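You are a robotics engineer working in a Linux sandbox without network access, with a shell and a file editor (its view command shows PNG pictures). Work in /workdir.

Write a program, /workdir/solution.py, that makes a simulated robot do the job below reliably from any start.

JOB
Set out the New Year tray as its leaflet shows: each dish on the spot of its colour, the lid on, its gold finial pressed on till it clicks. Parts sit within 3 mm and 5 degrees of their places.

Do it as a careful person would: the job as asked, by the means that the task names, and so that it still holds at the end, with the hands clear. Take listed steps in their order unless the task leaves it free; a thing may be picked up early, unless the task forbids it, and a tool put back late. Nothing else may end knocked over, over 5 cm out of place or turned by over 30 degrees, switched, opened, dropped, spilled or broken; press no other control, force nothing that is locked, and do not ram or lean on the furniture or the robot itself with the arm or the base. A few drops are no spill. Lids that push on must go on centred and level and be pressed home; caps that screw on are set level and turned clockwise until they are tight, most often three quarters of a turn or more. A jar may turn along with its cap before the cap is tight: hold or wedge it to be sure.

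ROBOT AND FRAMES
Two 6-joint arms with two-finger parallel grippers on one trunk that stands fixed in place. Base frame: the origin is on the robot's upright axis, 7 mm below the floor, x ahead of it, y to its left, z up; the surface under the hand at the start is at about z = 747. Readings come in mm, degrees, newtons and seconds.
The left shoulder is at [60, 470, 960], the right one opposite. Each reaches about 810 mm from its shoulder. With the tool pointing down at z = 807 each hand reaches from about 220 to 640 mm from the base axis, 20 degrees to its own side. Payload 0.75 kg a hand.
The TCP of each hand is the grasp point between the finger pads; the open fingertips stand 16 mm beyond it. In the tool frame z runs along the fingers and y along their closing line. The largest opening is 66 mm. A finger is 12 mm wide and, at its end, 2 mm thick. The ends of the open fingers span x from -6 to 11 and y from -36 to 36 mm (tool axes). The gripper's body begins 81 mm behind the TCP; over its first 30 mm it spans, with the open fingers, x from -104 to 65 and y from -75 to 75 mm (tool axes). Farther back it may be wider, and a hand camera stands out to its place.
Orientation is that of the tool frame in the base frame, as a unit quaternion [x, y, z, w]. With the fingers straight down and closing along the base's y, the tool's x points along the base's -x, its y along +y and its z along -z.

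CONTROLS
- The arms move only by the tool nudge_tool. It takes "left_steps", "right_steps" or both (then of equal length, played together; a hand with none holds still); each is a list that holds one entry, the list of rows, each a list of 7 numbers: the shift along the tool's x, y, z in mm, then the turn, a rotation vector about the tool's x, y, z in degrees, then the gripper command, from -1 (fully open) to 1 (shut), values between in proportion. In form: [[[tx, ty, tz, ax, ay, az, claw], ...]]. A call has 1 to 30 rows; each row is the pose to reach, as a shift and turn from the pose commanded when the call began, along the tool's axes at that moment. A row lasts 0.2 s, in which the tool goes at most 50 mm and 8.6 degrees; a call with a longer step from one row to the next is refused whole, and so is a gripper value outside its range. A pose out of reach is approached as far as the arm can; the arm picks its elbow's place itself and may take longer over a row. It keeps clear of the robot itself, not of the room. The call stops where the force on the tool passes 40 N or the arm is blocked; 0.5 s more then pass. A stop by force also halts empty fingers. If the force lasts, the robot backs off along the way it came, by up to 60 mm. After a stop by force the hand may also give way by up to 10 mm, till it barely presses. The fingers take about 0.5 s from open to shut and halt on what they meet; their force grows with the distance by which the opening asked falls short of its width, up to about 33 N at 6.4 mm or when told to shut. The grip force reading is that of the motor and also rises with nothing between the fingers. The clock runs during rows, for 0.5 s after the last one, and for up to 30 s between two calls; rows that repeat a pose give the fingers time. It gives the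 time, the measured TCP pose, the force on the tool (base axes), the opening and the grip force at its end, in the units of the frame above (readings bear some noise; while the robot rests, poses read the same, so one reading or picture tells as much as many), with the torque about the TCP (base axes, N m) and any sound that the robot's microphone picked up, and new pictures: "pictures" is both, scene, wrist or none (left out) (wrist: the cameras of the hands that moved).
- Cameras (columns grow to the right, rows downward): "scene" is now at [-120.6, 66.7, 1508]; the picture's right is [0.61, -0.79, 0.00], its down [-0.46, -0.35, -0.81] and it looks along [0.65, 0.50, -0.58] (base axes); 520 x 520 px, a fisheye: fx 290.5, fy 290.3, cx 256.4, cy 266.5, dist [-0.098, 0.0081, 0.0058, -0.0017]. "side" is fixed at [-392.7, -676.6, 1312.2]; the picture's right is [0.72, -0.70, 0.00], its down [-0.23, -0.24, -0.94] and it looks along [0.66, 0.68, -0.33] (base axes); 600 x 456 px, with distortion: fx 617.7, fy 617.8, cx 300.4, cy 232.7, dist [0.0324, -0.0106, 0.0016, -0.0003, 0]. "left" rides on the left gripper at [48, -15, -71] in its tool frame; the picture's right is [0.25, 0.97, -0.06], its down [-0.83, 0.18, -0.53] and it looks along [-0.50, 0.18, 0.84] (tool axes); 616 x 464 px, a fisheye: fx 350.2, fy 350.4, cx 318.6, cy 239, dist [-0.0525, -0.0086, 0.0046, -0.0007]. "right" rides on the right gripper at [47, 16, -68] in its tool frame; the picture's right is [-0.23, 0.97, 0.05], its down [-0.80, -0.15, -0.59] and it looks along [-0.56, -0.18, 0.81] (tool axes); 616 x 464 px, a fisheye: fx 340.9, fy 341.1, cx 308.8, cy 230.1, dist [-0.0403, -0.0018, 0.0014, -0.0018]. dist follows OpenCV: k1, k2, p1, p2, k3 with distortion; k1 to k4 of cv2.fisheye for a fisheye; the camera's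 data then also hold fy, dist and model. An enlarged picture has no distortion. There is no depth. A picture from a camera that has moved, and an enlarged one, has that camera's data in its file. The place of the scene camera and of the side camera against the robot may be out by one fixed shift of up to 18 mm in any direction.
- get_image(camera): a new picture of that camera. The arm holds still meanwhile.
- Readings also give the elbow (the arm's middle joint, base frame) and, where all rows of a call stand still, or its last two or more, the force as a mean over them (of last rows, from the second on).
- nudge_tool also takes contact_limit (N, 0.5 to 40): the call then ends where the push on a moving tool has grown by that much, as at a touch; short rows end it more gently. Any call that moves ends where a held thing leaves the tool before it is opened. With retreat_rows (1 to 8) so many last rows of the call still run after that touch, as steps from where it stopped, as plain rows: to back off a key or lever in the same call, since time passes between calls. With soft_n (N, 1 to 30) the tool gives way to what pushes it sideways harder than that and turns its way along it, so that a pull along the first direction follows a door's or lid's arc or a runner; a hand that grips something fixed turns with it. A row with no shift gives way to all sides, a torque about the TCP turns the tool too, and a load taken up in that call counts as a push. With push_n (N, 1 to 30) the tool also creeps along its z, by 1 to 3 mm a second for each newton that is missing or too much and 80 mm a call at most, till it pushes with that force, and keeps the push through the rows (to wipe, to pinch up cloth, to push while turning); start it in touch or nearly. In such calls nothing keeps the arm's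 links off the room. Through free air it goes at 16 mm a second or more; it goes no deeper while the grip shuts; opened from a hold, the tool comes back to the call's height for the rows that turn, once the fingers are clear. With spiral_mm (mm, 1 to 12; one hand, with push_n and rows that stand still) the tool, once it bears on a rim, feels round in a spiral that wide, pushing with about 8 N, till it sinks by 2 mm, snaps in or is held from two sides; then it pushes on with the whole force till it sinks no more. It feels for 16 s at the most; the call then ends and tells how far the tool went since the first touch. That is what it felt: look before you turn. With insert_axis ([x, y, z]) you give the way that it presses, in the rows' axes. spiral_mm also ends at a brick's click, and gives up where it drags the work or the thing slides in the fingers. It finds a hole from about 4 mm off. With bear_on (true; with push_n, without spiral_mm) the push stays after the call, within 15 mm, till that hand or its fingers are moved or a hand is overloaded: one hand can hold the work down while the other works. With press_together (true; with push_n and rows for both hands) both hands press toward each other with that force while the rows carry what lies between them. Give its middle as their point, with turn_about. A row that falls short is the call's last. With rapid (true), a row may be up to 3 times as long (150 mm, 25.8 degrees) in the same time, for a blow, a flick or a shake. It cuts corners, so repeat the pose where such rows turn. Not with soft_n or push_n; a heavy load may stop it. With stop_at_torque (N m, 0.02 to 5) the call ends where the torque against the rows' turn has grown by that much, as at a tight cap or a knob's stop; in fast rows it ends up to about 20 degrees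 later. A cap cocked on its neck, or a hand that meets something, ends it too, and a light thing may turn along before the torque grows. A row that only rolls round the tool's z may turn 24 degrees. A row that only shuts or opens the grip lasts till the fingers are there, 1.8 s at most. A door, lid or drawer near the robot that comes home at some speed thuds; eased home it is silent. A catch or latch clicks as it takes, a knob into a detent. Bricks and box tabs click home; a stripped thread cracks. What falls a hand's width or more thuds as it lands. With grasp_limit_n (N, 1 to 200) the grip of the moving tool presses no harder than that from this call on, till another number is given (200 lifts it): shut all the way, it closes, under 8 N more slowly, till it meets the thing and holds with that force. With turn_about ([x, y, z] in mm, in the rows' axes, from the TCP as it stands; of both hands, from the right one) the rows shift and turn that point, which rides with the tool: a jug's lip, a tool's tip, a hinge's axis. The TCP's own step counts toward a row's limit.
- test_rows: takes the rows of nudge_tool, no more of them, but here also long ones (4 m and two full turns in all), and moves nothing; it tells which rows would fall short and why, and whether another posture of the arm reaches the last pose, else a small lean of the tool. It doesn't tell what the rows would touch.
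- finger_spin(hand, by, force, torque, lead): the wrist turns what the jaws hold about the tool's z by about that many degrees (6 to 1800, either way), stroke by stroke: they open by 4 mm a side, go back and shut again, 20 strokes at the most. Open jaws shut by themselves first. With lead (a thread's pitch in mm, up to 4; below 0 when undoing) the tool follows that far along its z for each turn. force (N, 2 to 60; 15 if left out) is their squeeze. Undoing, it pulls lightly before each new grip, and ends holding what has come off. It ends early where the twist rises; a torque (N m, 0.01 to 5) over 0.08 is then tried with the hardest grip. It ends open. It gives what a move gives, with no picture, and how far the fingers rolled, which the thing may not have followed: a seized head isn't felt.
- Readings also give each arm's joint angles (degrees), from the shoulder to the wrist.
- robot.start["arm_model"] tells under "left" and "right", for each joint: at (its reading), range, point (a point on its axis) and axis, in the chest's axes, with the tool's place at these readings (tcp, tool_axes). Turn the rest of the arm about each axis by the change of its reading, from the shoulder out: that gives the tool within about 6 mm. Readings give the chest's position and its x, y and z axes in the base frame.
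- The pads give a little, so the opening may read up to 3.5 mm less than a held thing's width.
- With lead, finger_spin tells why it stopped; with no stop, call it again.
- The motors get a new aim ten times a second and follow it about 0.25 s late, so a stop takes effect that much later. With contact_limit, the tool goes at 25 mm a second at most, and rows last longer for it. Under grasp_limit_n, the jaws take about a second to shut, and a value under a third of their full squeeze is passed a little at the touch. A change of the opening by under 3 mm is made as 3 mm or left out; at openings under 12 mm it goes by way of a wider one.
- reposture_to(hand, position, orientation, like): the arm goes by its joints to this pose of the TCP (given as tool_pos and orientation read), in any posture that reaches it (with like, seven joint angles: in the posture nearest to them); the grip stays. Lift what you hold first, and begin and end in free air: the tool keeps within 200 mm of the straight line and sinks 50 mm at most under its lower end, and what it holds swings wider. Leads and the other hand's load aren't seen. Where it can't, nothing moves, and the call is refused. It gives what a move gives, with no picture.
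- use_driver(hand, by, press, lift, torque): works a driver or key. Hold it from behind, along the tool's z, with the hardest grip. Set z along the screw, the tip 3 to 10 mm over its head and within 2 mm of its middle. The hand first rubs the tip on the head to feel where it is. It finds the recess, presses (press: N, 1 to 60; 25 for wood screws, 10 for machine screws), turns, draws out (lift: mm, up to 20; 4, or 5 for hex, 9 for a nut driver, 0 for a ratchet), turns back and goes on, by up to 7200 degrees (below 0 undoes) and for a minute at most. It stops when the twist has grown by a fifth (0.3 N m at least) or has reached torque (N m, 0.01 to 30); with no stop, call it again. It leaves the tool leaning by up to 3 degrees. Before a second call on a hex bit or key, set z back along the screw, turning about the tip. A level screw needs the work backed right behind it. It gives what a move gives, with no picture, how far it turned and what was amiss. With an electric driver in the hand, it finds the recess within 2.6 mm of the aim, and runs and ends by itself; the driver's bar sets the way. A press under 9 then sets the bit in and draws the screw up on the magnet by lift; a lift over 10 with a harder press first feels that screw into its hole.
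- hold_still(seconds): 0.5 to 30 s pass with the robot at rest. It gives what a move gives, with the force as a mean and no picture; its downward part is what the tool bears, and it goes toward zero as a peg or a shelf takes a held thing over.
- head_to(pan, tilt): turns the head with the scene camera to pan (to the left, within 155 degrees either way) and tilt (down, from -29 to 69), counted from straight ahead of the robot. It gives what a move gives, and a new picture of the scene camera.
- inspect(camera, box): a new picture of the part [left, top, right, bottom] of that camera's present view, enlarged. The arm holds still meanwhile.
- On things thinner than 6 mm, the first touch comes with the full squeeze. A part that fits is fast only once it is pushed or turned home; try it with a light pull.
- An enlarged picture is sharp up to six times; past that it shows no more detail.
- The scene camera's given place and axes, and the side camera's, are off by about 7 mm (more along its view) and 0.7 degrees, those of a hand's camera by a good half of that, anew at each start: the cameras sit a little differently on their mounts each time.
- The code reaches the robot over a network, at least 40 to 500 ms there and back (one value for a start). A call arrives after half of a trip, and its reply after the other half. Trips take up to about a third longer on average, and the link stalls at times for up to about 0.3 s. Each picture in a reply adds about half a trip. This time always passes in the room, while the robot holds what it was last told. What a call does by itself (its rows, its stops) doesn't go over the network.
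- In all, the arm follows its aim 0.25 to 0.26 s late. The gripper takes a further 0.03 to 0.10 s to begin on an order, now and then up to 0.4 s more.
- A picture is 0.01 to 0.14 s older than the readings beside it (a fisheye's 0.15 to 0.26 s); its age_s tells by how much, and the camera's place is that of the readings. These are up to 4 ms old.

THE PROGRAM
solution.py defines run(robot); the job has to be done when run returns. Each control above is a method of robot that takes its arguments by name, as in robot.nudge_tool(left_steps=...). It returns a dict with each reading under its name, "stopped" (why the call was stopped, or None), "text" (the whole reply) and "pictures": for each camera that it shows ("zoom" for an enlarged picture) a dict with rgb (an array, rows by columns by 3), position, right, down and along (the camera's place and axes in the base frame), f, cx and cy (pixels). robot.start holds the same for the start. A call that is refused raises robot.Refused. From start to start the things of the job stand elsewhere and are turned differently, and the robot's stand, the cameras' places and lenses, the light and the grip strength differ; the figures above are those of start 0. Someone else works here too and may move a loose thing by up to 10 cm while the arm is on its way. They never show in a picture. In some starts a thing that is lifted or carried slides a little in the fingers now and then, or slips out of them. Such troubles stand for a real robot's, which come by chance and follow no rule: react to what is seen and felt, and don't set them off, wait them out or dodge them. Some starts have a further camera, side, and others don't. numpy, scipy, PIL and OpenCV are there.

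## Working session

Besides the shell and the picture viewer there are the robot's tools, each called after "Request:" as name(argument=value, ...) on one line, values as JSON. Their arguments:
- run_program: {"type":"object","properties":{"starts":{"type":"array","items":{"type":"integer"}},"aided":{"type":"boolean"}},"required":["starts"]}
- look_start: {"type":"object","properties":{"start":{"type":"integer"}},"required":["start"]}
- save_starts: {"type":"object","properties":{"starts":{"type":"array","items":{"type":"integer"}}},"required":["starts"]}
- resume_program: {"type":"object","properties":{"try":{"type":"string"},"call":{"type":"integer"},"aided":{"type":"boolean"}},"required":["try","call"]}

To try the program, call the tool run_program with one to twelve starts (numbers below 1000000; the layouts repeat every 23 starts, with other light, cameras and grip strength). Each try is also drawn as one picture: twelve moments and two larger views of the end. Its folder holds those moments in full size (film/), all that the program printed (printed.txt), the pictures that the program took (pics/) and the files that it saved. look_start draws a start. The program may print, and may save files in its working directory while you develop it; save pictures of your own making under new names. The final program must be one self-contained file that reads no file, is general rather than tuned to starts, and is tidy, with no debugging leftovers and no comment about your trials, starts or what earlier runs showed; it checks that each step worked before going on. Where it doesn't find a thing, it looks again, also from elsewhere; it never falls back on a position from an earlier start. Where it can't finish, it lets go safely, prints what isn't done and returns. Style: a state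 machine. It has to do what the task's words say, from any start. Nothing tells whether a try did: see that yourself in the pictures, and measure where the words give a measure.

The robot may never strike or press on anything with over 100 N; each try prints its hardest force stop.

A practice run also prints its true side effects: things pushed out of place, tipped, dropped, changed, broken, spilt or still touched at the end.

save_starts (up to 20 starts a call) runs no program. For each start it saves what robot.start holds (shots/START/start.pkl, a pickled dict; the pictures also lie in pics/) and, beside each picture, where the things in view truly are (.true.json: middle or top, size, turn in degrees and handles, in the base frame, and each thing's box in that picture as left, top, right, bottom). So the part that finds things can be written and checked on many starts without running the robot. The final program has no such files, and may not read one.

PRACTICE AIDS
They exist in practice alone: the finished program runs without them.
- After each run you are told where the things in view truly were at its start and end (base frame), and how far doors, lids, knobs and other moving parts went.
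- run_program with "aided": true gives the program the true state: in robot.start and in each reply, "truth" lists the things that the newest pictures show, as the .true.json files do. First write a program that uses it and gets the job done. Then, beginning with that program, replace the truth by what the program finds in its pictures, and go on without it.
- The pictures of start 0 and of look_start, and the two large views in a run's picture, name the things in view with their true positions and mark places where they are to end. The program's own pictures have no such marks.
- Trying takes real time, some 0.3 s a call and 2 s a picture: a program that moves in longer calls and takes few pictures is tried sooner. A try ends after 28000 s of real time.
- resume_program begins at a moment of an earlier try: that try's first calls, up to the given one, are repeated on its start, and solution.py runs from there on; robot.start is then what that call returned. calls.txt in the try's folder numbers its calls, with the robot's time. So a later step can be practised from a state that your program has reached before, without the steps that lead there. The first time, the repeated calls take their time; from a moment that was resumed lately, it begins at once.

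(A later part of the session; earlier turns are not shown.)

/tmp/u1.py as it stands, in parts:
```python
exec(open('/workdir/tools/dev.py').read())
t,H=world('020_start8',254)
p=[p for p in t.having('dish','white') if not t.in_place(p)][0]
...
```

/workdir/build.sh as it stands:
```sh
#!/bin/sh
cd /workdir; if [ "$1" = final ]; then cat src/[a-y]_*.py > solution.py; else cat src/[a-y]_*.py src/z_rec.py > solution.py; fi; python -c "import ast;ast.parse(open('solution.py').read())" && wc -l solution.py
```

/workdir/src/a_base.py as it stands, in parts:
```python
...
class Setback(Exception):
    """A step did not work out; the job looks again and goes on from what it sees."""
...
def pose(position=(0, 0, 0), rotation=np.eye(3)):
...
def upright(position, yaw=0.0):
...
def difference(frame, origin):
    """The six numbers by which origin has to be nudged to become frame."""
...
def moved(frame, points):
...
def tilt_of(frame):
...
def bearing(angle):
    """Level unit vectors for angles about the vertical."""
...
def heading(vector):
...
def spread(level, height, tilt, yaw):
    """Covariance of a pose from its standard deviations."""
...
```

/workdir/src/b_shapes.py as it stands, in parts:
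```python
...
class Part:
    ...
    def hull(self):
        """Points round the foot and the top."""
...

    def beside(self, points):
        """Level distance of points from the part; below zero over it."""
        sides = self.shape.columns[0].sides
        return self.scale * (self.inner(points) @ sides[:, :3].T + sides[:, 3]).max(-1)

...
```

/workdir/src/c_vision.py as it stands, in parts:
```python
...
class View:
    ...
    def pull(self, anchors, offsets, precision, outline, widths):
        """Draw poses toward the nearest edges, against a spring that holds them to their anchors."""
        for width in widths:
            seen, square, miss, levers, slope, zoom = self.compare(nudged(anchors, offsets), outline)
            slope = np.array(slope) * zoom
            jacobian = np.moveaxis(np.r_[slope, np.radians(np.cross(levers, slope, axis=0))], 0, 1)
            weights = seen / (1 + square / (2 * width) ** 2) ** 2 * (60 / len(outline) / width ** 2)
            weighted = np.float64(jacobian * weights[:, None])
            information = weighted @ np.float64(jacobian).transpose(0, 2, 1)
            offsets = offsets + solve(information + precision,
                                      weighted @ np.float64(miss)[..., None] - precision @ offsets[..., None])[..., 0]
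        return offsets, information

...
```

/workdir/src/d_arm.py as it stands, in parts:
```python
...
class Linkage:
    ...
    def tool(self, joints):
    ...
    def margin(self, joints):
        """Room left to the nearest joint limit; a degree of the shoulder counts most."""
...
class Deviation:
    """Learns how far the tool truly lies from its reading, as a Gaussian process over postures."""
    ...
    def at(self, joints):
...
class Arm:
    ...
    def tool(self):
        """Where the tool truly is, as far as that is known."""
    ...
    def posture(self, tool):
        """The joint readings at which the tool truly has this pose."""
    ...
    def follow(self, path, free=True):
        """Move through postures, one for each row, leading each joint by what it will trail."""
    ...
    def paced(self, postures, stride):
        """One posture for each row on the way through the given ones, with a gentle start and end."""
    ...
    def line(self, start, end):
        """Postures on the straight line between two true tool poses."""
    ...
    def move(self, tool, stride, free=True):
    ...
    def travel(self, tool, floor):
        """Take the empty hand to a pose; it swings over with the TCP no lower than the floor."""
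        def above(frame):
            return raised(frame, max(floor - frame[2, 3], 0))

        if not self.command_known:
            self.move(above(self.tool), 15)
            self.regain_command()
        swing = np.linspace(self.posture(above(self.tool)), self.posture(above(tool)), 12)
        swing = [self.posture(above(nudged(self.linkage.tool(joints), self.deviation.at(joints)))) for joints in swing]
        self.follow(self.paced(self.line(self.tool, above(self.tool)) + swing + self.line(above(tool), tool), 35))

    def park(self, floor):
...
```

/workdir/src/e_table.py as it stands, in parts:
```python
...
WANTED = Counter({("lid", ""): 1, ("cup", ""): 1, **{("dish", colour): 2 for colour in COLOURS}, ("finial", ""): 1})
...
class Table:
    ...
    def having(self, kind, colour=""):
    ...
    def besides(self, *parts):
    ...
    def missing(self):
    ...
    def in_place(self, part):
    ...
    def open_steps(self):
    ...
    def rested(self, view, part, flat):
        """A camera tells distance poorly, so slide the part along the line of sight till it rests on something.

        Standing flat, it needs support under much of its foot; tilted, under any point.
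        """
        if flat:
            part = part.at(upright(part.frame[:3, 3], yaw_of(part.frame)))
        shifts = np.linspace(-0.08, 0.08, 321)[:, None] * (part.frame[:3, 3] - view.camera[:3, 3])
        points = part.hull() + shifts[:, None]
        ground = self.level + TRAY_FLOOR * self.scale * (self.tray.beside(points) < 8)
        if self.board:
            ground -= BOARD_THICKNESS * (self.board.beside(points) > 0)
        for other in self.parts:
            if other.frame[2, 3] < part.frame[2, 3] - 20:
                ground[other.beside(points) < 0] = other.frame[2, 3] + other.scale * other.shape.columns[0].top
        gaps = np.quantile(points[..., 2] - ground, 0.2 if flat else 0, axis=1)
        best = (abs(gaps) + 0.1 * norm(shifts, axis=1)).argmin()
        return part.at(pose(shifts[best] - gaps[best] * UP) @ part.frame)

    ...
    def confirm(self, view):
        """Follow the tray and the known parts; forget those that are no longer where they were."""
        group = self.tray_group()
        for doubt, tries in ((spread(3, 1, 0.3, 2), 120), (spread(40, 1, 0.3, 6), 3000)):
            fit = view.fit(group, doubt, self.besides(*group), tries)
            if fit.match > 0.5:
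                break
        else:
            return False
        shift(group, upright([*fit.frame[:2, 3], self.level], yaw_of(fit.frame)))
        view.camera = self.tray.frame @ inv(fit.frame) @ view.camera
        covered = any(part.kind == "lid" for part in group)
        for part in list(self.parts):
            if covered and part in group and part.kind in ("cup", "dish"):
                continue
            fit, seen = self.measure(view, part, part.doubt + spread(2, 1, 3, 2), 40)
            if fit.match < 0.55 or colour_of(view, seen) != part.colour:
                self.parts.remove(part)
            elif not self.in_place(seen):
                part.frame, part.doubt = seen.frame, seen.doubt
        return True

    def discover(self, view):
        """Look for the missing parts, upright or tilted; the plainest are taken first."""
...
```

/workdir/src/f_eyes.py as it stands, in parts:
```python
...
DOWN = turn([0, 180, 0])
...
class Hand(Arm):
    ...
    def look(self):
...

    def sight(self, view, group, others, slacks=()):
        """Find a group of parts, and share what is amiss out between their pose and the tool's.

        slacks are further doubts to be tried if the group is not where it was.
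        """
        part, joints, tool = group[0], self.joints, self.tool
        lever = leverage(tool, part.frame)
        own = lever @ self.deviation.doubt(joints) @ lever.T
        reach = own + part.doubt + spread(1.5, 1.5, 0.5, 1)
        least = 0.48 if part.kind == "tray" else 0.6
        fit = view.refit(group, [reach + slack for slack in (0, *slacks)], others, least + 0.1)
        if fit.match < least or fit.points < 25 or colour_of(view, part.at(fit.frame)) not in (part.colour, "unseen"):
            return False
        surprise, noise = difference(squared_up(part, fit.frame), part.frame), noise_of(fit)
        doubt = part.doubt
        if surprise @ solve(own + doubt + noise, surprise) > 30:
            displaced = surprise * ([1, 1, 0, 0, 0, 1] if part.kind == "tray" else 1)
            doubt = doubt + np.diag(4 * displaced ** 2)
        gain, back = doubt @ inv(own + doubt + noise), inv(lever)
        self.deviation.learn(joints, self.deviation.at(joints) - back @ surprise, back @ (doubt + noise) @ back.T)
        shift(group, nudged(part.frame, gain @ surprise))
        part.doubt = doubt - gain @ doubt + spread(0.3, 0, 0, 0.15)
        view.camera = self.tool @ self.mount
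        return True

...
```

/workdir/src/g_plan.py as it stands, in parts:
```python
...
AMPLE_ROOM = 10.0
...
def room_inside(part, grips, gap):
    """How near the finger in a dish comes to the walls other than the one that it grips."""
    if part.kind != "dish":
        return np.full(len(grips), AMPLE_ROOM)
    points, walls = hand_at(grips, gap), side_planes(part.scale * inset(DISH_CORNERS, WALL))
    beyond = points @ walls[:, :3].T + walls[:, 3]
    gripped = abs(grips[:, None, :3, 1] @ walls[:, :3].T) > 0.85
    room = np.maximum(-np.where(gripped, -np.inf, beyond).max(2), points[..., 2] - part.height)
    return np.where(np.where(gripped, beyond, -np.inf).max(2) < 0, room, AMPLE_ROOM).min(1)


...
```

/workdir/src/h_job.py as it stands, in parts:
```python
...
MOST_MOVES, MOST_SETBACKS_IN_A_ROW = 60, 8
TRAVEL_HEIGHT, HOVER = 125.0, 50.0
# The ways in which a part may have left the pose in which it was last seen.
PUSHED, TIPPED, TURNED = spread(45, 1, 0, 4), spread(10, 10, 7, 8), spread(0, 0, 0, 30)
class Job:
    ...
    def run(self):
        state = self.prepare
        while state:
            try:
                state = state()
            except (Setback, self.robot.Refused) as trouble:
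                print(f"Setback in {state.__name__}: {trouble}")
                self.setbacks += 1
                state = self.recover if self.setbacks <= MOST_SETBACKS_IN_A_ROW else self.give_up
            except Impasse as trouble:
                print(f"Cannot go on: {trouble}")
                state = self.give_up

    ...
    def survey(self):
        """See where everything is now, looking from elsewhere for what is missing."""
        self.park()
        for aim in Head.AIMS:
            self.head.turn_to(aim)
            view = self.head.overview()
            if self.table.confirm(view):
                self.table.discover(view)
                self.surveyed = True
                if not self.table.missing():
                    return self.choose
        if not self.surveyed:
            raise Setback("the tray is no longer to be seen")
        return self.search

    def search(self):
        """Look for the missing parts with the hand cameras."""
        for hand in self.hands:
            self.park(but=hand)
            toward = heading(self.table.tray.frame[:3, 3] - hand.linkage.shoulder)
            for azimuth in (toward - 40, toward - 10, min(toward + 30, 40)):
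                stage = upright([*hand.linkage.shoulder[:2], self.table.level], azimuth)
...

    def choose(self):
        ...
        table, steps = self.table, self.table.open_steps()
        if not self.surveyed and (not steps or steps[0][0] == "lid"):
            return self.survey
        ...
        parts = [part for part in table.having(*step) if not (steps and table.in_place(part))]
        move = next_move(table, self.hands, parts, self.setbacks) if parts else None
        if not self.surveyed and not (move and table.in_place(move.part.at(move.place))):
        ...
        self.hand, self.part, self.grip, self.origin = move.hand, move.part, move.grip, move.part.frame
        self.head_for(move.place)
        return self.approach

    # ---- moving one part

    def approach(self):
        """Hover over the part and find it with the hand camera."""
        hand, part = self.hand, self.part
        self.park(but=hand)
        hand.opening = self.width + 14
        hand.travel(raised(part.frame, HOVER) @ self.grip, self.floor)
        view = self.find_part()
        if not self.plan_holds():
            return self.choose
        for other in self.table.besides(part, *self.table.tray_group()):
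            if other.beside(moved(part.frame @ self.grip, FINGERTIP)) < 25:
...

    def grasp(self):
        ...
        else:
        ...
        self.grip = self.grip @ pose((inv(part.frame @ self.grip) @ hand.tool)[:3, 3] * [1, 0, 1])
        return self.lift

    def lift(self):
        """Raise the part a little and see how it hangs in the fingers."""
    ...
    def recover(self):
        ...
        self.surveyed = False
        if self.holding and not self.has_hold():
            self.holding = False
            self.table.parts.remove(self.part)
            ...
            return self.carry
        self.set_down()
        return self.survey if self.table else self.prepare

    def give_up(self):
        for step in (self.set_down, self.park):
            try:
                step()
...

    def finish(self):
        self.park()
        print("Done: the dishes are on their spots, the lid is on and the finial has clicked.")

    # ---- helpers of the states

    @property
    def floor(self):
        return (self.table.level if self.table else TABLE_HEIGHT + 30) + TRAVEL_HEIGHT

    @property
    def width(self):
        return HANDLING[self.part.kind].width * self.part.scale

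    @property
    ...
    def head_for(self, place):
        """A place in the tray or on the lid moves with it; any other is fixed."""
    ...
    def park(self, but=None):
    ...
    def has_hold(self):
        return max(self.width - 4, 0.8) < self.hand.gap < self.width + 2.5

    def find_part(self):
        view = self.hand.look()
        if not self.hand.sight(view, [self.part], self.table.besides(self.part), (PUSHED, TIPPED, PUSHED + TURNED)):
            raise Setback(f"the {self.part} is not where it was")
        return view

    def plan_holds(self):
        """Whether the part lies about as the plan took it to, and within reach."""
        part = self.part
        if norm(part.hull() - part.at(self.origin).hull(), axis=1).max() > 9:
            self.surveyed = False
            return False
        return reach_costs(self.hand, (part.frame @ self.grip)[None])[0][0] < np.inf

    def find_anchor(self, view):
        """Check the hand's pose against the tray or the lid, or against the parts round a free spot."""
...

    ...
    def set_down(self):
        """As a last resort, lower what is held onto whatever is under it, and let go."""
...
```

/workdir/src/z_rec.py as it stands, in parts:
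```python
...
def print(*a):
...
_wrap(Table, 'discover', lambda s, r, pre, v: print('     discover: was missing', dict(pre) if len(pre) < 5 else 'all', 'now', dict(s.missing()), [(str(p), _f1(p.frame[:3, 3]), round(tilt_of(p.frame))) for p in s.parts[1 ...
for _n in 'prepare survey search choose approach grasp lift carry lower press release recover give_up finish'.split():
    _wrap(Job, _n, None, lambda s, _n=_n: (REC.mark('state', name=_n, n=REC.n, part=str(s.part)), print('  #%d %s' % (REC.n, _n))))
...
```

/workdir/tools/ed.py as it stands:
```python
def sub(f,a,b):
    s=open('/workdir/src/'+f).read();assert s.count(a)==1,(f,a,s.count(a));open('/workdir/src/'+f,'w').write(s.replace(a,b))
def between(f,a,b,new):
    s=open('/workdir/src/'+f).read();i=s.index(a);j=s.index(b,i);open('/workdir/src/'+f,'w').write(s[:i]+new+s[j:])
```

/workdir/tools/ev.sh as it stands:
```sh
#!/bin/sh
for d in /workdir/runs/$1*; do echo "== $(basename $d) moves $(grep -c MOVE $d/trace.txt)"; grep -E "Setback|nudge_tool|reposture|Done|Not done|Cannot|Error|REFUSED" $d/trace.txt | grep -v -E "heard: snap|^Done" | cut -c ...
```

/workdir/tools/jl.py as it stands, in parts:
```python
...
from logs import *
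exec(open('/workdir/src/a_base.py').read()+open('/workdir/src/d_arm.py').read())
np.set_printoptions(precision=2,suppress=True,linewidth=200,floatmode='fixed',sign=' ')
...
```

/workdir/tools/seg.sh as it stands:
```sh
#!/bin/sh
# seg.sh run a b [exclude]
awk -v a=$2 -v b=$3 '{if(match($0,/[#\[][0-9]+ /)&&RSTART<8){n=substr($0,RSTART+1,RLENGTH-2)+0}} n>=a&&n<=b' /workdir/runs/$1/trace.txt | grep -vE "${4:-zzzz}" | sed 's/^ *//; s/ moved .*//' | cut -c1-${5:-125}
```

```bash
cd /workdir && for r in 6 7; do n=$(grep -B1 -m1 "MOVE finial" runs/021_start$r/trace.txt | head -1 | sed 's/.*#\([0-9]*\).*/\1/'); echo "== $r $n"; tools/seg.sh 021_start$r $((n)) $((n+62)) "stops so|bear|settle" | head -42; done
```

```text
== 6 487
#487 sight tray ok m0.73 n1385 sur [0.4 0.1 0.0 -0.1 -0.1 0.0]
=> lid PLACED [-0.1 -0.6 0.0 -0.0 0.0 0.0] m0.84
#487 choose
MOVE finial by left from [406.6 444.9 746.1] to [545.3 192.4 799.6] placing True lean 8 site [-0.2 0.8 17.3]
#487 approach
#489 sight finial ok m0.88 n55 sur [-1.4 -0.8 1.6 0.4 0.4 -0.0]
#489 grasp
#491 sight finial ok m0.91 n51 sur [0.4 -0.2 0.3 -0.1 -0.5 -0.0]
#493 lift
#495 held m0.89 n37 change [0.7 0.0 -0.3 0.1 0.3 0.1] gap 29.0
#495 carry
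#498 held m0.90 n37 change [-0.4 0.1 1.1 -0.2 -1.8 -0.1] gap 29.0
#498 sight lid ok m0.94 n155 sur [1.5 0.7 0.6 0.2 -0.3 -0.0]
#498 OFF [-1.3 -1.2 22.6 -0.8 1.8 0.3]
#498 lower
#500 held m0.89 n38 change [0.4 -0.1 0.1 -0.0 0.8 -0.0] gap 29.0
#500 sight lid ok m0.96 n146 sur [-0.0 0.3 0.1 0.0 -0.1 -0.0]
#500 OFF [0.8 1.5 14.3 0.5 -0.4 0.4]
#502 held m0.88 n37 change [0.1 -0.1 -0.1 0.0 0.5 -0.0] gap 29.0
#502 sight lid ok m0.96 n147 sur [0.1 -0.4 0.2 0.1 -0.1 0.0]
#502 OFF [0.1 0.3 15.4 0.2 -0.4 -0.2]
#504 held m0.80 n36 change [-0.0 -0.1 -0.1 0.0 0.4 -0.0] gap 29.0
#504 sight lid ok m0.95 n132 sur [-0.4 0.5 -0.2 -0.0 -0.0 -0.0]
#504 OFF [-0.5 -0.1 2.7 0.2 -0.5 0.1]
#506 held m0.82 n36 change [0.0 -0.0 -0.0 0.0 0.3 -0.0] gap 29.0
#506 sight lid ok m0.96 n132 sur [0.0 -0.0 -0.0 -0.0 -0.0 -0.0]
#506 OFF [0.1 -0.4 2.6 0.3 -0.8 0.2]
#508 held m0.84 n37 change [0.0 0.0 -0.1 -0.0 0.2 -0.0] gap 29.0
#508 sight lid ok m0.96 n132 sur [0.0 0.0 -0.0 -0.0 0.0 -0.0]
#508 OFF [0.3 -0.4 2.6 0.4 -1.0 0.2]
#508 press
[511 nudge_tool] heard: snap
#511 release
#516 sight lid ok m0.87 n174 sur [0.2 -0.1 0.2 0.1 -0.1 0.0]
Setback in release: the finial does not sit in its place
#516 recover
#516 survey
discover: was missing {} now {} []
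#523 choose
MOVE finial by left from [556.9 195.8 789.1] to [545.4 192.2 799.7] placing True lean 8 site [0.2 0.8 17.3]
#523 approach
#525 sight finial ok m0.94 n40 sur [-11.0 -3.2 11.1 -0.1 -0.2 -0.0]
== 7 434
#434 sight tray ok m0.72 n1091 sur [0.0 -0.2 -0.2 -0.0 -0.0 0.0]
=> lid PLACED [0.6 0.5 0.0 0.0 0.0 -0.0] m0.97
#434 choose
MOVE finial by left from [342.4 344.8 755.9] to [489.6 279.6 810.6] placing True lean 8 site [-0.4 0.8 17.9]
#434 approach
#436 sight finial ok m0.97 n52 sur [-1.1 -0.5 1.8 -0.0 -0.0 -0.0]
#436 grasp
#438 sight finial ok m0.92 n52 sur [-0.2 0.4 1.1 0.0 -0.1 -0.0]
#441 lift
#443 held m0.97 n37 change [0.7 0.0 -0.4 0.0 0.3 -0.0] gap 29.6
#443 carry
#446 held m0.95 n36 change [0.2 0.0 -0.3 0.0 0.3 0.0] gap 29.6
#446 sight lid ok m0.95 n116 sur [-0.3 -0.3 0.3 -0.1 -0.1 0.0]
#446 OFF [0.3 3.4 22.0 0.4 0.5 -0.1]
#446 lower
#448 held m0.95 n35 change [-0.3 0.1 0.1 -0.1 -1.1 -0.1] gap 29.6
#448 sight lid ok m0.96 n114 sur [-0.2 0.2 0.0 -0.0 0.0 -0.0]
#448 OFF [1.0 -0.3 15.4 -0.3 -0.7 -0.2]
#450 held m0.90 n36 change [0.3 -0.1 -0.2 0.1 0.5 0.1] gap 29.6
#450 sight lid ok m0.95 n109 sur [-1.1 0.0 0.0 -0.0 -0.1 0.0]
#450 OFF [-0.3 -0.1 2.5 0.1 0.2 0.2]
#452 held m0.90 n34 change [0.0 -0.0 -0.2 -0.0 -0.1 0.0] gap 29.6
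#452 sight lid ok m0.94 n109 sur [0.1 -0.1 -0.0 0.0 -0.1 0.0]
#452 OFF [-0.3 -0.2 2.5 -0.0 0.0 0.2]
#454 held m0.92 n37 change [0.1 -0.0 -0.1 0.0 0.2 0.0] gap 29.6
#454 sight lid ok m0.94 n109 sur [0.0 0.1 -0.2 0.0 -0.0 0.0]
#454 OFF [-0.3 -0.1 2.6 0.1 0.2 0.2]
#454 press
[457 nudge_tool] heard: snap
#457 release
#462 sight lid ok m0.90 n144 sur [0.8 -0.5 -0.0 0.0 0.0 0.0]
=> finial PLACED [-0.3 0.2 1.4 0.8 1.2 0.0] m0.61
#462 choose
#462 survey
discover: was missing {} now {} []
#469 choose
MOVE finial by left from [500.5 283.9 799.8] to [489.5 279.3 810.6] placing True lean 0 site [0.0 -0.0 17.3]
#469 approach
#471 sight finial ok m0.94 n52 sur [-11.1 -4.6 12.5 0.0 -0.2 -0.0]
#471 choose
#471 survey
discover: was missing {} now {} []
```

```bash
cd /workdir && export OMP_NUM_THREADS=1 OPENBLAS_NUM_THREADS=1; grep -nE "MOVE|Setback" runs/021_start1/trace.txt | head -9 | cut -c1-150; tools/seg.sh 021_start1 66 150 "held|OFF|settle|sight tray|bear" 190 | head -50; sed -i "s/020_start8/021_start8/; s/\[:25\]/[:12]/" /tmp/u1.py; python /tmp/u1.py | sed 's/np.float64//g'
```

```text
4:  MOVE cup by right from [445.3 -102.1 753.3] to [320.0 70.0 753.3] placing False lean 13 site [28.4 1.1 26.0]
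43:  MOVE cup by left from [319.4 74.7 758.9] to [465.7 162.1 761.6] placing True lean 0 site [7.4 -27.5 25.1]
47:  MOVE cup by left from [307.1 38.4 751.8] to [465.7 162.1 761.6] placing True lean 0 site [-14.2 -24.6 25.1]
78:  MOVE green dish by left from [335.8 -18.6 753.3] to [453.7 229.8 761.6] placing True lean 0 site [31.2 -9.2 25.1]
81:Setback in approach: the green dish is not where it was
86:  MOVE green dish by left from [387.8 -60.4 753.3] to [453.3 229.9 761.6] placing True lean 13 site [31.1 10.2 26.0]
121:  MOVE green dish by right from [557.2 -27.9 753.3] to [330.0 0.0 753.3] placing False lean 25 site [-2.6 -23.3 26.8]
128:  MOVE green dish by right from [557.2 -27.9 753.3] to [330.0 0.0 753.3] placing False lean 25 site [-2.6 -23.3 26.8]
135:  MOVE green dish by right from [557.2 -27.9 753.3] to [330.0 0.0 753.3] placing False lean 25 site [-2.6 -23.3 26.8]
#66 lower
#72 press
#74 release
=> cup PLACED [-0.5 0.4 -0.0 0.0 -0.0 -0.0] m0.84
#79 choose
MOVE green dish by left from [335.8 -18.6 753.3] to [453.7 229.8 761.6] placing True lean 0 site [31.2 -9.2 25.1]
#79 approach
#81 sight green dish FAIL m0.95 n130 sur [132.8 -7.9 -0.9 0.0 -0.0 -41.2]
Setback in approach: the green dish is not where it was
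#81 recover
#81 survey
discover: was missing {('dish', 'green'): 1, ('dish', 'yellow'): 2} now {} [('yellow dish', '354.4 -137.0 753.3', 0), ('green dish', '387.8 -60.4 753.3', 0), ('yellow dish', '467.7 -27.0 753
#88 choose
MOVE green dish by left from [387.8 -60.4 753.3] to [453.3 229.9 761.6] placing True lean 13 site [31.1 10.2 26.0]
#88 approach
#90 sight green dish ok m0.91 n193 sur [-0.0 2.4 -2.4 2.2 0.4 0.1]
#90 grasp
#92 sight green dish ok m0.92 n196 sur [0.0 -0.2 1.1 -0.1 -0.6 -0.1]
#94 lift
#96 carry
#99 lower
#107 release
=> green dish PLACED [-0.2 -0.6 -0.0 -0.0 0.0 0.0] m0.96
#112 choose
#112 survey
discover: was missing {} now {} []
#119 choose
MOVE green dish by right from [557.2 -27.9 753.3] to [330.0 0.0 753.3] placing False lean 25 site [-2.6 -23.3 26.8]
#119 approach
#121 sight green dish ok m0.80 n295 sur [18.5 35.0 6.1 2.5 -0.9 -2.3]
#121 choose
#121 survey
discover: was missing {('dish', 'green'): 1} now {} [('green dish', '557.2 -27.9 753.3', 0)]
#128 choose
MOVE green dish by right from [557.2 -27.9 753.3] to [330.0 0.0 753.3] placing False lean 25 site [-2.6 -23.3 26.8]
#128 approach
#130 sight green dish ok m0.80 n295 sur [18.1 35.1 5.7 2.5 -1.0 -2.3]
#130 choose
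#130 survey
discover: was missing {('dish', 'green'): 1} now {} [('green dish', '557.2 -27.9 753.3', 0)]
#137 choose
MOVE green dish by right from [557.2 -27.9 753.3] to [330.0 0.0 753.3] placing False lean 25 site [-2.6 -23.3 26.8]
#137 approach
#139 sight green dish ok m0.81 n295 sur [18.5 35.3 5.5 2.7 -1.0 -2.1]
#139 choose
#139 survey
discover: was missing {('dish', 'green'): 1} now {} [('green dish', '557.2 -27.9 753.3', 0)]
#146 choose
MOVE green dish by right from [557.2 -27.9 753.3] to [330.0 0.0 753.3] placing False lean 25 site [-2.6 -23.3 26.8]
#146 approach
[[  -0.86    0.39    0.32  679.82]
 [  -0.42   -0.91   -0.03 -192.77]
 [   0.28   -0.16    0.95  744.26]
 [   0.      0.      0.      1.  ]] 18.67392455330173 [[  1.     0.1    0.01 730.44]
 [ -0.1    1.     0.01 189.65]
 [ -0.01  -0.02   1.   747.36]
 [  0.     0.     0.     1.  ]] [[  1.     0.04   0.   517.05]
 [ -0.04   1.    -0.   170.87]
 [ -0.     0.     1.   732.95]
 [  0.     0.     0.     1.  ]]
[  59.86 -470.02  960.1 ] 305.81925003745926 300.01524641746073 199.83615789266085 [-175.01  -92.77    8.   -175.04   12.   -174.94] [174.99  81.23 166.76 174.96 125.99 175.06]
262 0
dev [-7.43 -4.26  2.83  0.76  3.64  1.38]
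151 3.2 [ 29.65  80.44  19.21 -16.76  53.15  36.4 ] lean 46 [  1.35 -24.15  29.37] {'board': (10.0), 'leaflet': (10.0)} leave 0.8
150 1.1 [ 29.64  80.96  18.71 -16.75  53.14  36.39] lean 46 [  0.16 -23.65  26.87] {'board': (10.0), 'leaflet': (10.0)} leave 0.8
167 -13.2 [ 13.95  84.54  15.26  32.25  56.28 -39.52] lean 46 [ 1.35 24.15 29.37] {'board': (10.0), 'leaflet': (10.0)} leave 0.9
166 -15.4 [ 14.04  85.07  14.7   32.2   56.26 -39.4 ] lean 46 [ 0.16 23.65 26.87] {'board': (10.0), 'leaflet': (10.0)} leave 0.9
87 -20.9 [ 29.3   86.45   7.59 -15.51  58.45  34.11] lean 46 [ -6.47 -20.9   29.37] {'board': (10.0), 'leaflet': (10.0)} leave 0.8
86 -24.8 [ 29.29  87.43   6.15 -15.43  58.89  33.96] lean 46 [ -7.67 -20.41  26.87] {'board': (10.0), 'leaflet': (10.0)} leave 0.8
145 -25.8 [  25.21   87.69    0.      2.23   93.38 -155.24] lean 13 [  2.86 -24.77  27.39] {'board': (10.0), 'leaflet': (10.0)} leave 0.0
157 -26.2 [24.95 87.78  0.    2.22 93.3  24.5 ] lean 13 [  2.86 -24.77  27.39] {'board': (10.0), 'leaflet': (10.0)} leave 0.0
155 -26.2 [26.53 87.78  0.   -3.04 82.46 26.28] lean 25 [  2.31 -24.54  28.18] {'board': (10.0), 'leaflet': (10.0)} leave 0.2
147 -26.4 [  26.83   87.84    0.     -3.09   82.42 -153.42] lean 25 [  2.31 -24.54  28.18] {'board': (10.0), 'leaflet': (10.0)} leave 0.2
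144 -26.7 [  25.23   87.89    0.      2.23   93.17 -155.22] lean 13 [  2.59 -24.66  24.89] {'board': (10.0), 'leaflet': (10.0)} leave 0.0
81 -26.8 [  24.96   87.94    0.      2.22   93.14 -155.5 ] lean 13 [ -4.96 -21.53  27.39] {'board': (10.0), 'leaflet': (10.0)} leave 0.0
```

View /workdir/runs/021_start1/film.png

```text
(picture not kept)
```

```bash
cd /workdir && export OMP_NUM_THREADS=1 OPENBLAS_NUM_THREADS=1; sed -n 1,50p runs/021_start1/trace.txt | sed 's/^ *//' | cut -c1-150; python tools/tr.py 021_start1 "candy cup" 0 60;  python tools/tr.py 021_start1 "peanut roll" 0 90 | head -20
```

```text
#0 prepare
discover: was missing all now {} 1.0321547757557268
#23 choose
MOVE cup by right from [445.3 -102.1 753.3] to [320.0 70.0 753.3] placing False lean 13 site [28.4 1.1 26.0]
#23 approach
#25 sight cup ok m0.86 n170 sur [-15.4 -25.0 3.5 1.5 1.1 -0.0] moved [-1.5 -3.2 0.0 0.0 -0.0 -0.1]
#25 grasp
#26 settle 1 calls left 1.1 [0.9 -0.5 -1.2 -0.0 -0.1 -0.1]
#27 sight cup ok m0.87 n186 sur [0.8 -1.1 -0.5 3.7 -4.2 -0.0] moved [-0.7 -1.2 0.0 0.0 -0.0 0.1]
#28 settle 1 calls left 0.7 [0.2 -0.5 0.0 -0.3 0.2 -0.1]
#29 sight cup ok m0.84 n183 sur [1.8 0.4 1.5 1.6 -2.3 -0.0] moved [0.3 -0.1 0.1 0.0 -0.0 0.0]
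#31 lift
#33 held m0.77 n152 change [-0.9 -0.3 0.0 0.3 -2.1 0.5] gap 2.9
#33 carry
#37 held m0.80 n156 change [0.1 -0.0 -0.2 -0.1 -0.3 -0.2] gap 2.9
#37 sight green dish FAIL m0.30 n224 sur [12.2 9.6 1.3 0.3 -1.3 -3.4] moved [0.0 0.0 0.0 0.0 0.0 0.0]
#37 sight yellow dish ok m0.76 n264 sur [12.6 29.9 0.4 2.4 -0.7 -2.6] moved [12.3 29.9 0.0 2.3 -0.5 -2.5]
#37 OFF [-0.9 -1.6 43.1 -0.0 -0.0 0.4]
#37 lower
#38 settle 1 calls left 0.6 [-0.2 0.6 1.0 -0.0 -0.0 0.1]
#39 held m0.83 n153 change [-0.0 -0.0 -0.1 0.0 -0.0 -0.0] gap 2.9
#39 sight green dish FAIL m0.32 n210 sur [11.8 8.7 0.1 0.2 -0.9 -3.6] moved [0.0 0.0 0.0 0.0 0.0 0.0]
#39 sight yellow dish ok m0.77 n264 sur [0.1 0.0 -0.3 0.5 -0.3 0.1] moved [-0.0 0.0 -0.1 0.2 -0.1 0.0]
#39 OFF [0.2 0.6 39.4 0.0 -0.1 0.1]
#41 held m0.76 n145 change [-1.4 0.1 -2.9 0.4 14.0 0.0] gap 3.1
#41 sight yellow dish ok m0.75 n264 sur [-0.8 0.2 -1.5 0.2 0.1 0.2] moved [-0.4 0.4 -0.3 0.1 0.0 0.2]
#41 sight green dish FAIL m0.59 n197 sur [7.7 25.7 0.6 1.6 -0.2 -1.3] moved [0.0 0.0 0.0 0.0 0.0 0.0]
#41 OFF [1.7 13.8 35.2 -8.5 4.8 -0.0]
#43 settle 1 calls left 2.0 [-0.4 0.9 3.8 0.2 -0.1 0.3]
#44 held m0.77 n146 change [0.2 -0.1 0.2 0.4 0.1 -0.6] gap 3.1
#44 sight green dish FAIL m0.35 n164 sur [-1.3 14.1 -1.7 0.5 0.0 -1.5] moved [0.0 0.0 0.0 0.0 0.0 0.0]
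#44 sight yellow dish ok m0.75 n264 sur [1.3 0.7 1.7 0.2 1.2 -0.4] moved [0.8 0.3 0.2 -0.0 0.4 -0.0]
#44 OFF [-1.2 0.3 39.9 -0.2 -0.7 0.7]
#46 held m0.79 n146 change [-0.2 0.1 -0.3 -0.3 0.5 0.4] gap 3.1
#46 sight green dish FAIL m0.19 n168 sur [2.0 10.8 3.0 -0.9 0.6 4.9] moved [0.0 0.0 0.0 0.0 0.0 0.0]
#46 sight yellow dish ok m0.61 n201 sur [0.0 -1.5 0.6 -0.3 -0.6 0.5] moved [-0.1 -0.6 0.1 -0.1 -0.1 0.0]
#46 OFF [-0.1 3.9 6.0 0.3 0.5 -0.1]
#46 release
#51 sight yellow dish ok m0.73 n264 sur [0.4 1.8 0.4 0.1 0.0 0.0] moved [0.2 0.8 0.1 0.0 -0.0 0.1]
#51 sight green dish FAIL m0.26 n149 sur [-4.4 -3.9 -1.9 1.0 0.2 -2.8] moved [0.0 0.0 0.0 0.0 0.0 0.0]
=> cup parked [-2.9 3.8 5.5 1.2 1.5 -0.3] m0.57
#51 choose
MOVE cup by left from [319.4 74.7 758.9] to [465.7 162.1 761.6] placing True lean 0 site [7.4 -27.5 25.1]
#51 approach
#54 sight cup ok m0.90 n196 sur [-12.3 -36.5 -7.1 -1.2 -0.1 0.0] moved [-12.3 -36.4 -7.1 -1.0 -0.1 0.0]
#54 choose
MOVE cup by left from [307.1 38.4 751.8] to [465.7 162.1 761.6] placing True lean 0 site [-14.2 -24.6 25.1]
#54 approach
#56 sight cup ok m0.87 n191 sur [0.4 0.1 -0.2 -0.9 -0.6 0.0] moved [0.2 -0.0 -0.1 -0.5 -0.3 -0.0]
#56 grasp
7 [([450, -99, 773], 152, 0, [756, 791])]
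25 [([429, -136, 773], 153, 0, [756, 791])]
33 [([430, -136, 778], 150, 1, [760, 797])]
37 [([312, 36, 814], 130, 3, [794, 834])]
39 [([313, 38, 810], 129, 3, [790, 830])]
41 [([316, 53, 804], 129, 12, [779, 829])]
44 [([311, 37, 808], 130, 2, [789, 827])]
46 [([313, 39, 775], 129, 3, [756, 794])]
51 [([313, 40, 773], 129, 0, [756, 791])]
7 [([342, -16, 773], 72, 0, [756, 791]), ([562, -25, 773], 39, 0, [756, 791])]
41 [([341, -8, 784], 70, 22, [752, 816]), ([562, -25, 773], 39, 0, [756, 791])]
44 [([342, -16, 775], 73, 2, [756, 794]), ([562, -25, 773], 39, 0, [756, 791])]
46 [([393, -57, 773], 171, 0, [756, 791]), ([562, -25, 773], 39, 0, [756, 791])]
```

```bash
cd /workdir && grep -E "Setback|MOVE|stopped in" runs/021_start2/trace.txt | tail -n +17 | cut -c1-140 | uniq | head -40; grep -n "#" runs/021_start2/trace.txt | grep -E "lift" | tail -2
```

```text
  MOVE yellow dish by left from [350.2 38.8 752.3] to [420.7 128.7 760.6] placing True lean 0 site [31.2 9.2 25.1]
  MOVE lid by left from [427.0 459.2 752.3] to [480.7 161.8 760.6] placing True lean 0 site [0.0 0.0 49.4]
  MOVE finial by left from [283.6 317.3 752.3] to [482.1 160.9 806.3] placing True lean 8 site [-0.2 0.8 17.5]
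  MOVE finial by left from [492.2 163.9 795.7] to [482.2 160.7 806.3] placing True lean 0 site [0.0 -0.0 16.9]
  MOVE finial by left from [492.3 163.9 795.7] to [482.3 160.7 806.3] placing True lean 0 site [0.0 -0.0 16.9]
  MOVE finial by left from [492.2 163.9 795.7] to [482.3 160.7 806.3] placing True lean 0 site [0.0 -0.0 16.9]
  MOVE finial by left from [482.8 160.2 803.1] to [482.3 160.7 806.3] placing True lean 0 site [0.0 -0.0 16.9]
Setback in carry: the lid is not where it was
   [601 nudge_tool] stopped in row 2 (left hand): the force on the tool passed its limit at 42 N (the readings are from after the stop); the
Setback in lower: the left arm stopped: stopped in row 2 (left hand): the force on the tool passed its limit at 42 N (the readings are from 
Setback in survey: the tray is no longer to be seen
  MOVE finial by left from [335.0 56.2 816.1] to [290.0 -80.0 752.3] placing False lean 8 site [-0.2 -0.8 17.5]
   [689 nudge_tool] stopped in row 8 (left hand): the force on the tool passed its limit at 42 N (the readings are from after the stop); the
Setback in lower: the left arm stopped: stopped in row 8 (left hand): the force on the tool passed its limit at 42 N (the readings are from 
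Setback in lower: the finial has slipped out
  MOVE blue dish by left from [278.1 59.1 755.8] to [275.2 59.5 760.6] placing True lean 13 site [31.1 -10.2 26.0]
   [726 nudge_tool] stopped in row 12 (left hand): the force on the tool passed its limit at 64 N (the readings are from after the stop); th
Setback in approach: the left arm stopped: stopped in row 12 (left hand): the force on the tool passed its limit at 64 N (the readings are f
  MOVE cup by left from [556.2 79.0 773.1] to [490.0 40.0 752.3] placing False lean 55 site [-22.2 -18.4 28.4]
Setback in choose: the cup cannot be taken
  MOVE cup by left from [542.4 35.3 773.1] to [490.0 0.0 752.3] placing False lean 55 site [18.4 22.2 28.4]
  MOVE cup by left from [520.6 43.4 761.6] to [335.7 33.3 760.6] placing True lean 46 site [22.7 17.5 28.0]
  MOVE cup by left from [562.1 133.5 762.0] to [335.7 33.3 760.6] placing True lean 55 site [12.0 26.2 28.4]
  MOVE cup by left from [610.9 325.2 761.2] to [336.2 33.4 760.6] placing True lean 55 site [4.8 28.4 28.4]
  MOVE cup by left from [608.9 332.2 762.9] to [335.6 33.4 760.6] placing True lean 46 site [-3.8 28.4 28.0]
  MOVE cup by right from [538.8 -102.9 773.1] to [320.0 -150.0 752.3] placing False lean 55 site [12.0 -26.2 28.4]
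  MOVE cup by right from [537.8 -118.9 773.1] to [335.6 33.2 760.6] placing True lean 55 site [12.0 -26.2 28.4]
  MOVE cup by right from [351.2 -56.7 775.5] to [335.6 33.2 760.6] placing True lean 55 site [12.0 -26.2 28.4]
  MOVE cup by right from [536.3 -191.7 773.1] to [335.7 33.2 760.6] placing True lean 46 site [28.4 -3.8 28.0]
   [1068 nudge_tool] stopped in row 10 (left hand): the held thing left the tool; the commanded pose is now the measured one
Setback in search: the left arm stopped: stopped in row 10 (left hand): the held thing left the tool; the commanded pose is now the measured
612:  #586 lift
668:  #673 lift
```

```bash
cd /workdir && export OMP_NUM_THREADS=1 OPENBLAS_NUM_THREADS=1 && cat > /tmp/e.py <<'E'
exec(open('/workdir/tools/ed.py').read())
sub('e_table.py',"""                ground[other.beside(points) < 0] = other.frame[2, 3] + other.scale * other.shape.columns[0].top
""","""                top = other.frame[2, 3] + other.scale * other.shape.columns[0].top
                ground = np.maximum(ground, top * (other.beside(points) < 0))
""")
sub('g_plan.py',"""    return np.where(np.where(gripped, beyond, -np.inf).max(2) < 0, room, AMPLE_ROOM).min(1)
""","""    inner = (np.where(gripped, beyond, -np.inf).max(2) < 0) & (beyond.max(2) < 20)
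    return np.where(inner, room, AMPLE_ROOM).min(1)
""")
sub('d_arm.py',"""        self.follow(self.paced(self.line(self.tool, above(self.tool)) + swing + self.line(above(tool), tool), 35))
""","""        self.follow(self.paced(self.line(self.tool, above(self.tool)) + swing, 35))
        if tool[2, 3] < floor:
            self.move(tool, 14)
""")
sub('f_eyes.py',"""    def sight(self, view""",'''    def overlook(self, spot, floor):
        """A look from high above a spot on the table, or as near to it as is easy to reach."""
        offset = (spot - self.linkage.shoulder) * [1, 1, 0]
        self.travel(upright(spot, heading(offset)) @ pose([min(430 - norm(offset), 0), 0, 190], DOWN), floor)
        return self.look()

    def sight(self, view''')
between('h_job.py',"            toward = heading(self.table.tray","                if not self.table.missing():",'''            shoulder = np.r_[hand.linkage.shoulder[:2], self.table.level]
            toward = heading(self.table.tray.frame[:3, 3] - shoulder)
            for azimuth in (toward - 40, toward - 10, min(toward + 30, 40)):
                self.table.discover(hand.overlook(shoulder + 430 * bearing(azimuth), self.floor))
''')
between('h_job.py',"""        if not self.surveyed and (not steps or""","""        move = next_move""","""        if self.clicked:
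            return self.finish
        step = steps[0] if steps else ("finial", "")
        if step[0] == "lid" and not self.surveyed:
            return self.survey
        parts = [part for part in table.having(*step) if not (steps and table.in_place(part))]
""")
sub('h_job.py',"""        self.head_for(move.place)
        return self.approach
""",'''        self.head_for(move.place)
        return self.approach if self.hand.deviation.sightings else self.take_bearings

    def take_bearings(self):
        """Learn how an arm deviates from all that its camera sees, since any one thing may have been moved."""
        self.park(but=self.hand)
        view = self.hand.overlook(self.part.frame[:3, 3], self.floor)
        if not self.hand.sight(view, [replace(part, doubt=spread(2, 1, 0.3, 0.5)) for part in self.table.besides()], []):
            raise Setback(f"the {self.hand.side} hand's camera does not find the parts")
        return self.approach
''')
sub('h_job.py',"""        return self.lift

""","""        return self.press if part.kind == "finial" and norm(difference(part.frame, self.goal)[:3]) < 5 else self.lift

""")
sub('h_job.py',"""        if self.holding and not self.has_hold():
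""","""        if self.holding and self.hand.gap < EMPTY_GAP:
""")
sub('h_job.py',"max(self.width - 4, 0.8)","max(self.width - 4, EMPTY_GAP)")
sub('h_job.py',"TRAVEL_HEIGHT, HOVER = 125.0, 50.0","TRAVEL_HEIGHT, HOVER = 125.0, 50.0\nEMPTY_GAP = 0.8")
sub('h_job.py',"""        self.set_down()
        return self.survey if self.table else self.prepare
""","""        self.set_down()
        if self.hand and self.setbacks % 3 == 0:
            self.park()
            self.hand.deviation = Deviation(self.hand.linkage)
        return self.survey if self.table else self.prepare
""")
between('h_job.py',"    def give_up(self):","    # ---- helpers",'''    def finish(self):
        """Let go, draw both hands back and tell how the job stands."""
        for step in (self.set_down, self.park):
            try:
                step()
            except (Setback, self.robot.Refused) as trouble:
                print(f"While drawing back: {trouble}")
        undone = [" ".join(step[::-1]).strip() for step in (self.table.open_steps() if self.table else WANTED)]
        if undone or not self.clicked:
            print("Not done:", ", ".join(undone) or "the finial has not clicked")
        else:
            print("Done: the dishes are on their spots, the lid is on and the finial has clicked.")

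''')
sub('h_job.py',"else self.give_up","else self.finish");sub('h_job.py',"state = self.give_up","state = self.finish")
sub('h_job.py',"""        view = self.find_part()
        if not self.plan_holds():
            return self.choose
""","""        view = self.find_part()
""")
sub('h_job.py',"""            self.find_part()
            if not self.plan_holds():
                return self.choose
""","""            self.find_part()
""")
between('h_job.py',"    def find_part(self):","    def find_anchor",'''    def find_part(self):
        """See the part with the hand camera, and check that it lies as the plan took it to."""
        hand, part, view = self.hand, self.part, self.hand.look()
        if not hand.sight(view, [part], self.table.besides(part), (PUSHED, TIPPED, PUSHED + TURNED)):
            raise Setback(f"the {part} is not where it was")
        if norm(part.hull() - part.at(self.origin).hull(), axis=1).max() > 12:
            raise Setback(f"the {part} has been moved")
        if hand.linkage.margin(hand.posture(part.frame @ self.grip)) < 2:
            raise Setback(f"the {part} is out of reach")
        return view

''')
sub('z_rec.py',"recover give_up finish","recover take_bearings finish")
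E
python /tmp/e.py; ./build.sh; python /tmp/u1.py | sed 's/np.float64//g' | sed -n '12,20p'; python /tmp/t8.py '[0,6,10,15,19]'; sed -i 's/heard: snap|/heard: snap|stops so far|/' tools/ev.sh
```

```text
1955 solution.py
330 13
dev [-7.43 -4.25  2.83  0.76  3.64  1.38]
184 25.0 [ 31.01  73.43  37.18 -30.85  36.99  50.59] lean 55 [  0.78 -23.91  29.77] {'board': (10.0), 'leaflet': (10.0)} leave 1.7
100 24.8 [  30.96   74.71   36.08  -30.93   36.81 -129.33] lean 55 [ -7.05 -20.66  29.77] {'board': (10.0), 'leaflet': (10.0)} leave 1.8
102 21.3 [ 30.63  75.91  32.66 -29.26  38.58  48.42] lean 55 [ -7.05 -20.66  29.77] {'board': (10.0), 'leaflet': (10.0)} leave 1.5
101 18.9 [ 30.6   76.52  32.01 -29.21  38.6   48.34] lean 55 [ -8.69 -19.98  27.27] {'board': (10.0), 'leaflet': (10.0)} leave 1.5
205 17.2 [ 13.03  76.93  35.02  48.49  41.43 -56.81] lean 55 [ 0.78 23.91 29.77] {'board': (10.0), 'leaflet': (10.0)} leave 1.4
266 15.9 [  30.59   77.27   31.38  -29.27   38.49 -131.59] lean 55 [-14.87 -17.42  29.77] {'board': (10.0), 'leaflet': (10.0)} leave 1.9
183 13.7 [  29.98   77.79   25.28  -17.74   49.98 -141.91] lean 46 [  1.35 -24.15  29.37] {'board': (10.0), 'leaflet': (10.0)} leave 1.2
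0 c13:1 g13:1 g25:5 w:0 w13:2 b:0 Rb>36:10 b:0 y:0 Ry>:3 y:0 l:0 f8:1 4s
6 c36:4 g:0 Rg>25:6 g13:1 Rw>13:4 w:0 Rw>25:7 w25:2 b25:2 b>36:11 b25:2 y:0 Ry>:4 y13:1 l:0 f8:1 8s
10 Rc>25:6 c:0 g:0 g36:6 Rw>25:7 w:0 Rw>36:11 w25:3 b:0 b>46:15 b25:2 Ry>:4 y13:0 y>25:6 y13:1 l8:1 f8:1 10s
15 c13:1 g:0 g13:1 w:0 w13:0 b36:4 Rb>36:9 b:0 y:0 y:1 l:0 f8:1 4s
19 Rc>13:4 c13:0 Rg>25:5 g:0 Rg>46:14 g25:2 w13:1 Rw>25:8 w25:3 Rb>:4 b:0 Rb>13:7 b25:3 Ry>:3 y:0 Ry>36:10 y25:2 l8:1 f8:2 12s
```

```bash
cd /workdir && cat > /tmp/e.py <<'E'
exec(open('/workdir/tools/ed.py').read())
sub('e_table.py',"            elif not self.in_place(seen):","            elif not self.in_place(seen) and part.gone_from(seen.frame) > (14 if tilt_of(part.frame) > 4 else 2):")
sub('b_shapes.py',"    def beside(self, points):",'''    def gone_from(self, frame):
        """How far any point of the part is from where it would be in the other pose."""
        return norm(self.hull() - self.at(frame).hull(), axis=1).max()

    def beside(self, points):''')
sub('h_job.py',"if norm(part.hull() - part.at(self.origin).hull(), axis=1).max() > 12:","if part.gone_from(self.origin) > 12:")
E
python /tmp/e.py; ./build.sh; rm -rf runs/01[3-8]_* runs/020_*
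```

```text
1959 solution.py
```

Request:
run_program(starts=[8,1,9], aided=true)

```text
start 8: the program ran to its end; ended at 980 s after 611 calls; force stops 0; side effects: none; picture: runs/022_start8/film.png
truly, at the start (base frame, mm): new year tray middle [525.0, 200.0, 755.0], turned -78.0 degrees; candy cup middle [502.0, -85.0, 761.0], turned 65.0 degrees; peanut roll dish middle [617.0, -108.0, 761.0], turned -154.0 degrees; roast peanut dish middle [488.0, 15.0, 761.0], turned -133.0 degrees; sesame ball dish middle [424.0, -181.0, 761.0], turned -109.0 degrees; green pea dish middle [515.0, -173.0, 761.0], turned -64.0 degrees; peanut roll dish middle [409.0, -67.0, 761.0], turned -134.0 degrees; roast peanut dish middle [692.0, -195.0, 758.0], turned -153.0 degrees; sesame ball dish middle [617.0, 1.0, 761.0], turned -141.0 degrees; green pea dish middle [372.0, 169.0, 761.0], turned -133.0 degrees; window lid middle [556.0, 493.0, 773.0], turned 162.0 degrees; lid finial middle [387.0, 399.0, 759.0], turned -69.0 degrees; new year tray board middle [523.0, 171.0, 738.0], turned -93.0 degrees
truly, at the end (base frame, mm): new year tray middle [530.0, 197.0, 755.0], turned -78.0 degrees; candy cup middle [531.0, 197.0, 769.0], turned 101.0 degrees; peanut roll dish middle [517.0, 260.0, 769.0], turned 102.0 degrees; roast peanut dish middle [476.0, 232.0, 769.0], turned 147.0 degrees; sesame ball dish middle [466.0, 184.0, 769.0], turned -168.0 degrees; green pea dish middle [566.0, 252.0, 769.0], turned 57.0 degrees; peanut roll dish middle [544.0, 133.0, 769.0], turned -79.0 degrees; roast peanut dish middle [584.0, 161.0, 769.0], turned -33.0 degrees; sesame ball dish middle [595.0, 209.0, 769.0], turned 12.0 degrees; green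 pea dish middle [495.0, 141.0, 769.0], turned -123.0 degrees; window lid middle [530.0, 196.0, 781.0], turned 123.0 degrees; lid finial middle [530.0, 196.0, 811.0], turned -84.0 degrees

start 1: the program ran to its end; ended at 974 s after 593 calls; force stops 0; side effects: none; picture: runs/022_start1/film.png
truly, at the start (base frame, mm): new year tray middle [471.0, 164.0, 767.0], turned -80.0 degrees; candy cup middle [450.0, -99.0, 773.0], turned 152.0 degrees; peanut roll dish middle [342.0, -16.0, 773.0], turned 72.0 degrees; roast peanut dish middle [549.0, -117.0, 773.0], turned 134.0 degrees; sesame ball dish middle [415.0, -222.0, 773.0], turned 146.0 degrees; green pea dish middle [473.0, -24.0, 773.0], turned 31.0 degrees; peanut roll dish middle [562.0, -25.0, 773.0], turned 39.0 degrees; roast peanut dish middle [310.0, -221.0, 773.0], turned 2.0 degrees; sesame ball dish middle [563.0, -209.0, 773.0], turned -79.0 degrees; green pea dish middle [346.0, -96.0, 773.0], turned -4.0 degrees; window lid middle [478.0, 417.0, 785.0], turned -164.0 degrees; lid finial middle [307.0, 365.0, 771.0], turned -75.0 degrees; new year tray board middle [464.0, 151.0, 750.0], turned -92.0 degrees
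truly, at the end (base frame, mm): new year tray middle [470.0, 166.0, 767.0], turned -80.0 degrees; candy cup middle [470.0, 165.0, 782.0], turned 155.0 degrees; peanut roll dish middle [459.0, 232.0, 782.0], turned 100.0 degrees; roast peanut dish middle [415.0, 205.0, 782.0], turned 145.0 degrees; sesame ball dish middle [403.0, 153.0, 782.0], turned -170.0 degrees; green pea dish middle [432.0, 110.0, 782.0], turned -125.0 degrees; peanut roll dish middle [482.0, 99.0, 782.0], turned -80.0 degrees; roast peanut dish middle [524.0, 127.0, 782.0], turned -35.0 degrees; sesame ball dish middle [537.0, 177.0, 782.0], turned 9.0 degrees; green pea dish middle [510.0, 221.0, 782.0], turned 55.0 degrees; window lid middle [470.0, 165.0, 793.0], turned 159.0 degrees; lid finial middle [470.0, 165.0, 825.0], turned -89.0 degrees

start 9: the program ran to its end; ended at 982 s after 629 calls; force stops 0; side effects: none; picture: runs/022_start9/film.png
truly, at the start (base frame, mm): new year tray middle [532.0, 191.0, 770.0], turned -103.0 degrees; candy cup middle [498.0, -91.0, 776.0], turned -177.0 degrees; peanut roll dish middle [366.0, -167.0, 776.0], turned -67.0 degrees; roast peanut dish middle [599.0, -90.0, 776.0], turned 174.0 degrees; sesame ball dish middle [613.0, -194.0, 776.0], turned -57.0 degrees; green pea dish middle [592.0, 5.0, 776.0], turned 175.0 degrees; peanut roll dish middle [521.0, 25.0, 776.0], turned -132.0 degrees; roast peanut dish middle [414.0, -76.0, 776.0], turned 99.0 degrees; sesame ball dish middle [366.0, 38.0, 776.0], turned 61.0 degrees; green pea dish middle [494.0, -173.0, 776.0], turned -85.0 degrees; window lid middle [529.0, 478.0, 787.0], turned 180.0 degrees; lid finial middle [394.0, 215.0, 774.0], turned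 -62.0 degrees; new year tray board middle [519.0, 162.0, 754.0], turned -90.0 degrees
truly, at the end (base frame, mm): new year tray middle [531.0, 191.0, 770.0], turned -103.0 degrees; candy cup middle [531.0, 190.0, 785.0], turned -134.0 degrees; peanut roll dish middle [546.0, 253.0, 784.0], turned 77.0 degrees; roast peanut dish middle [565.0, 137.0, 784.0], turned -58.0 degrees; sesame ball dish middle [593.0, 176.0, 784.0], turned -13.0 degrees; green pea dish middle [586.0, 224.0, 784.0], turned 32.0 degrees; peanut roll dish middle [516.0, 129.0, 784.0], turned -103.0 degrees; roast peanut dish middle [498.0, 246.0, 784.0], turned 121.0 degrees; sesame ball dish middle [469.0, 206.0, 784.0], turned 166.0 degrees; green pea dish middle [476.0, 158.0, 784.0], turned -148.0 degrees; window lid middle [532.0, 190.0, 795.0], turned 129.0 degrees; lid finial middle [532.0, 190.0, 824.0], turned -67.0 degrees
```

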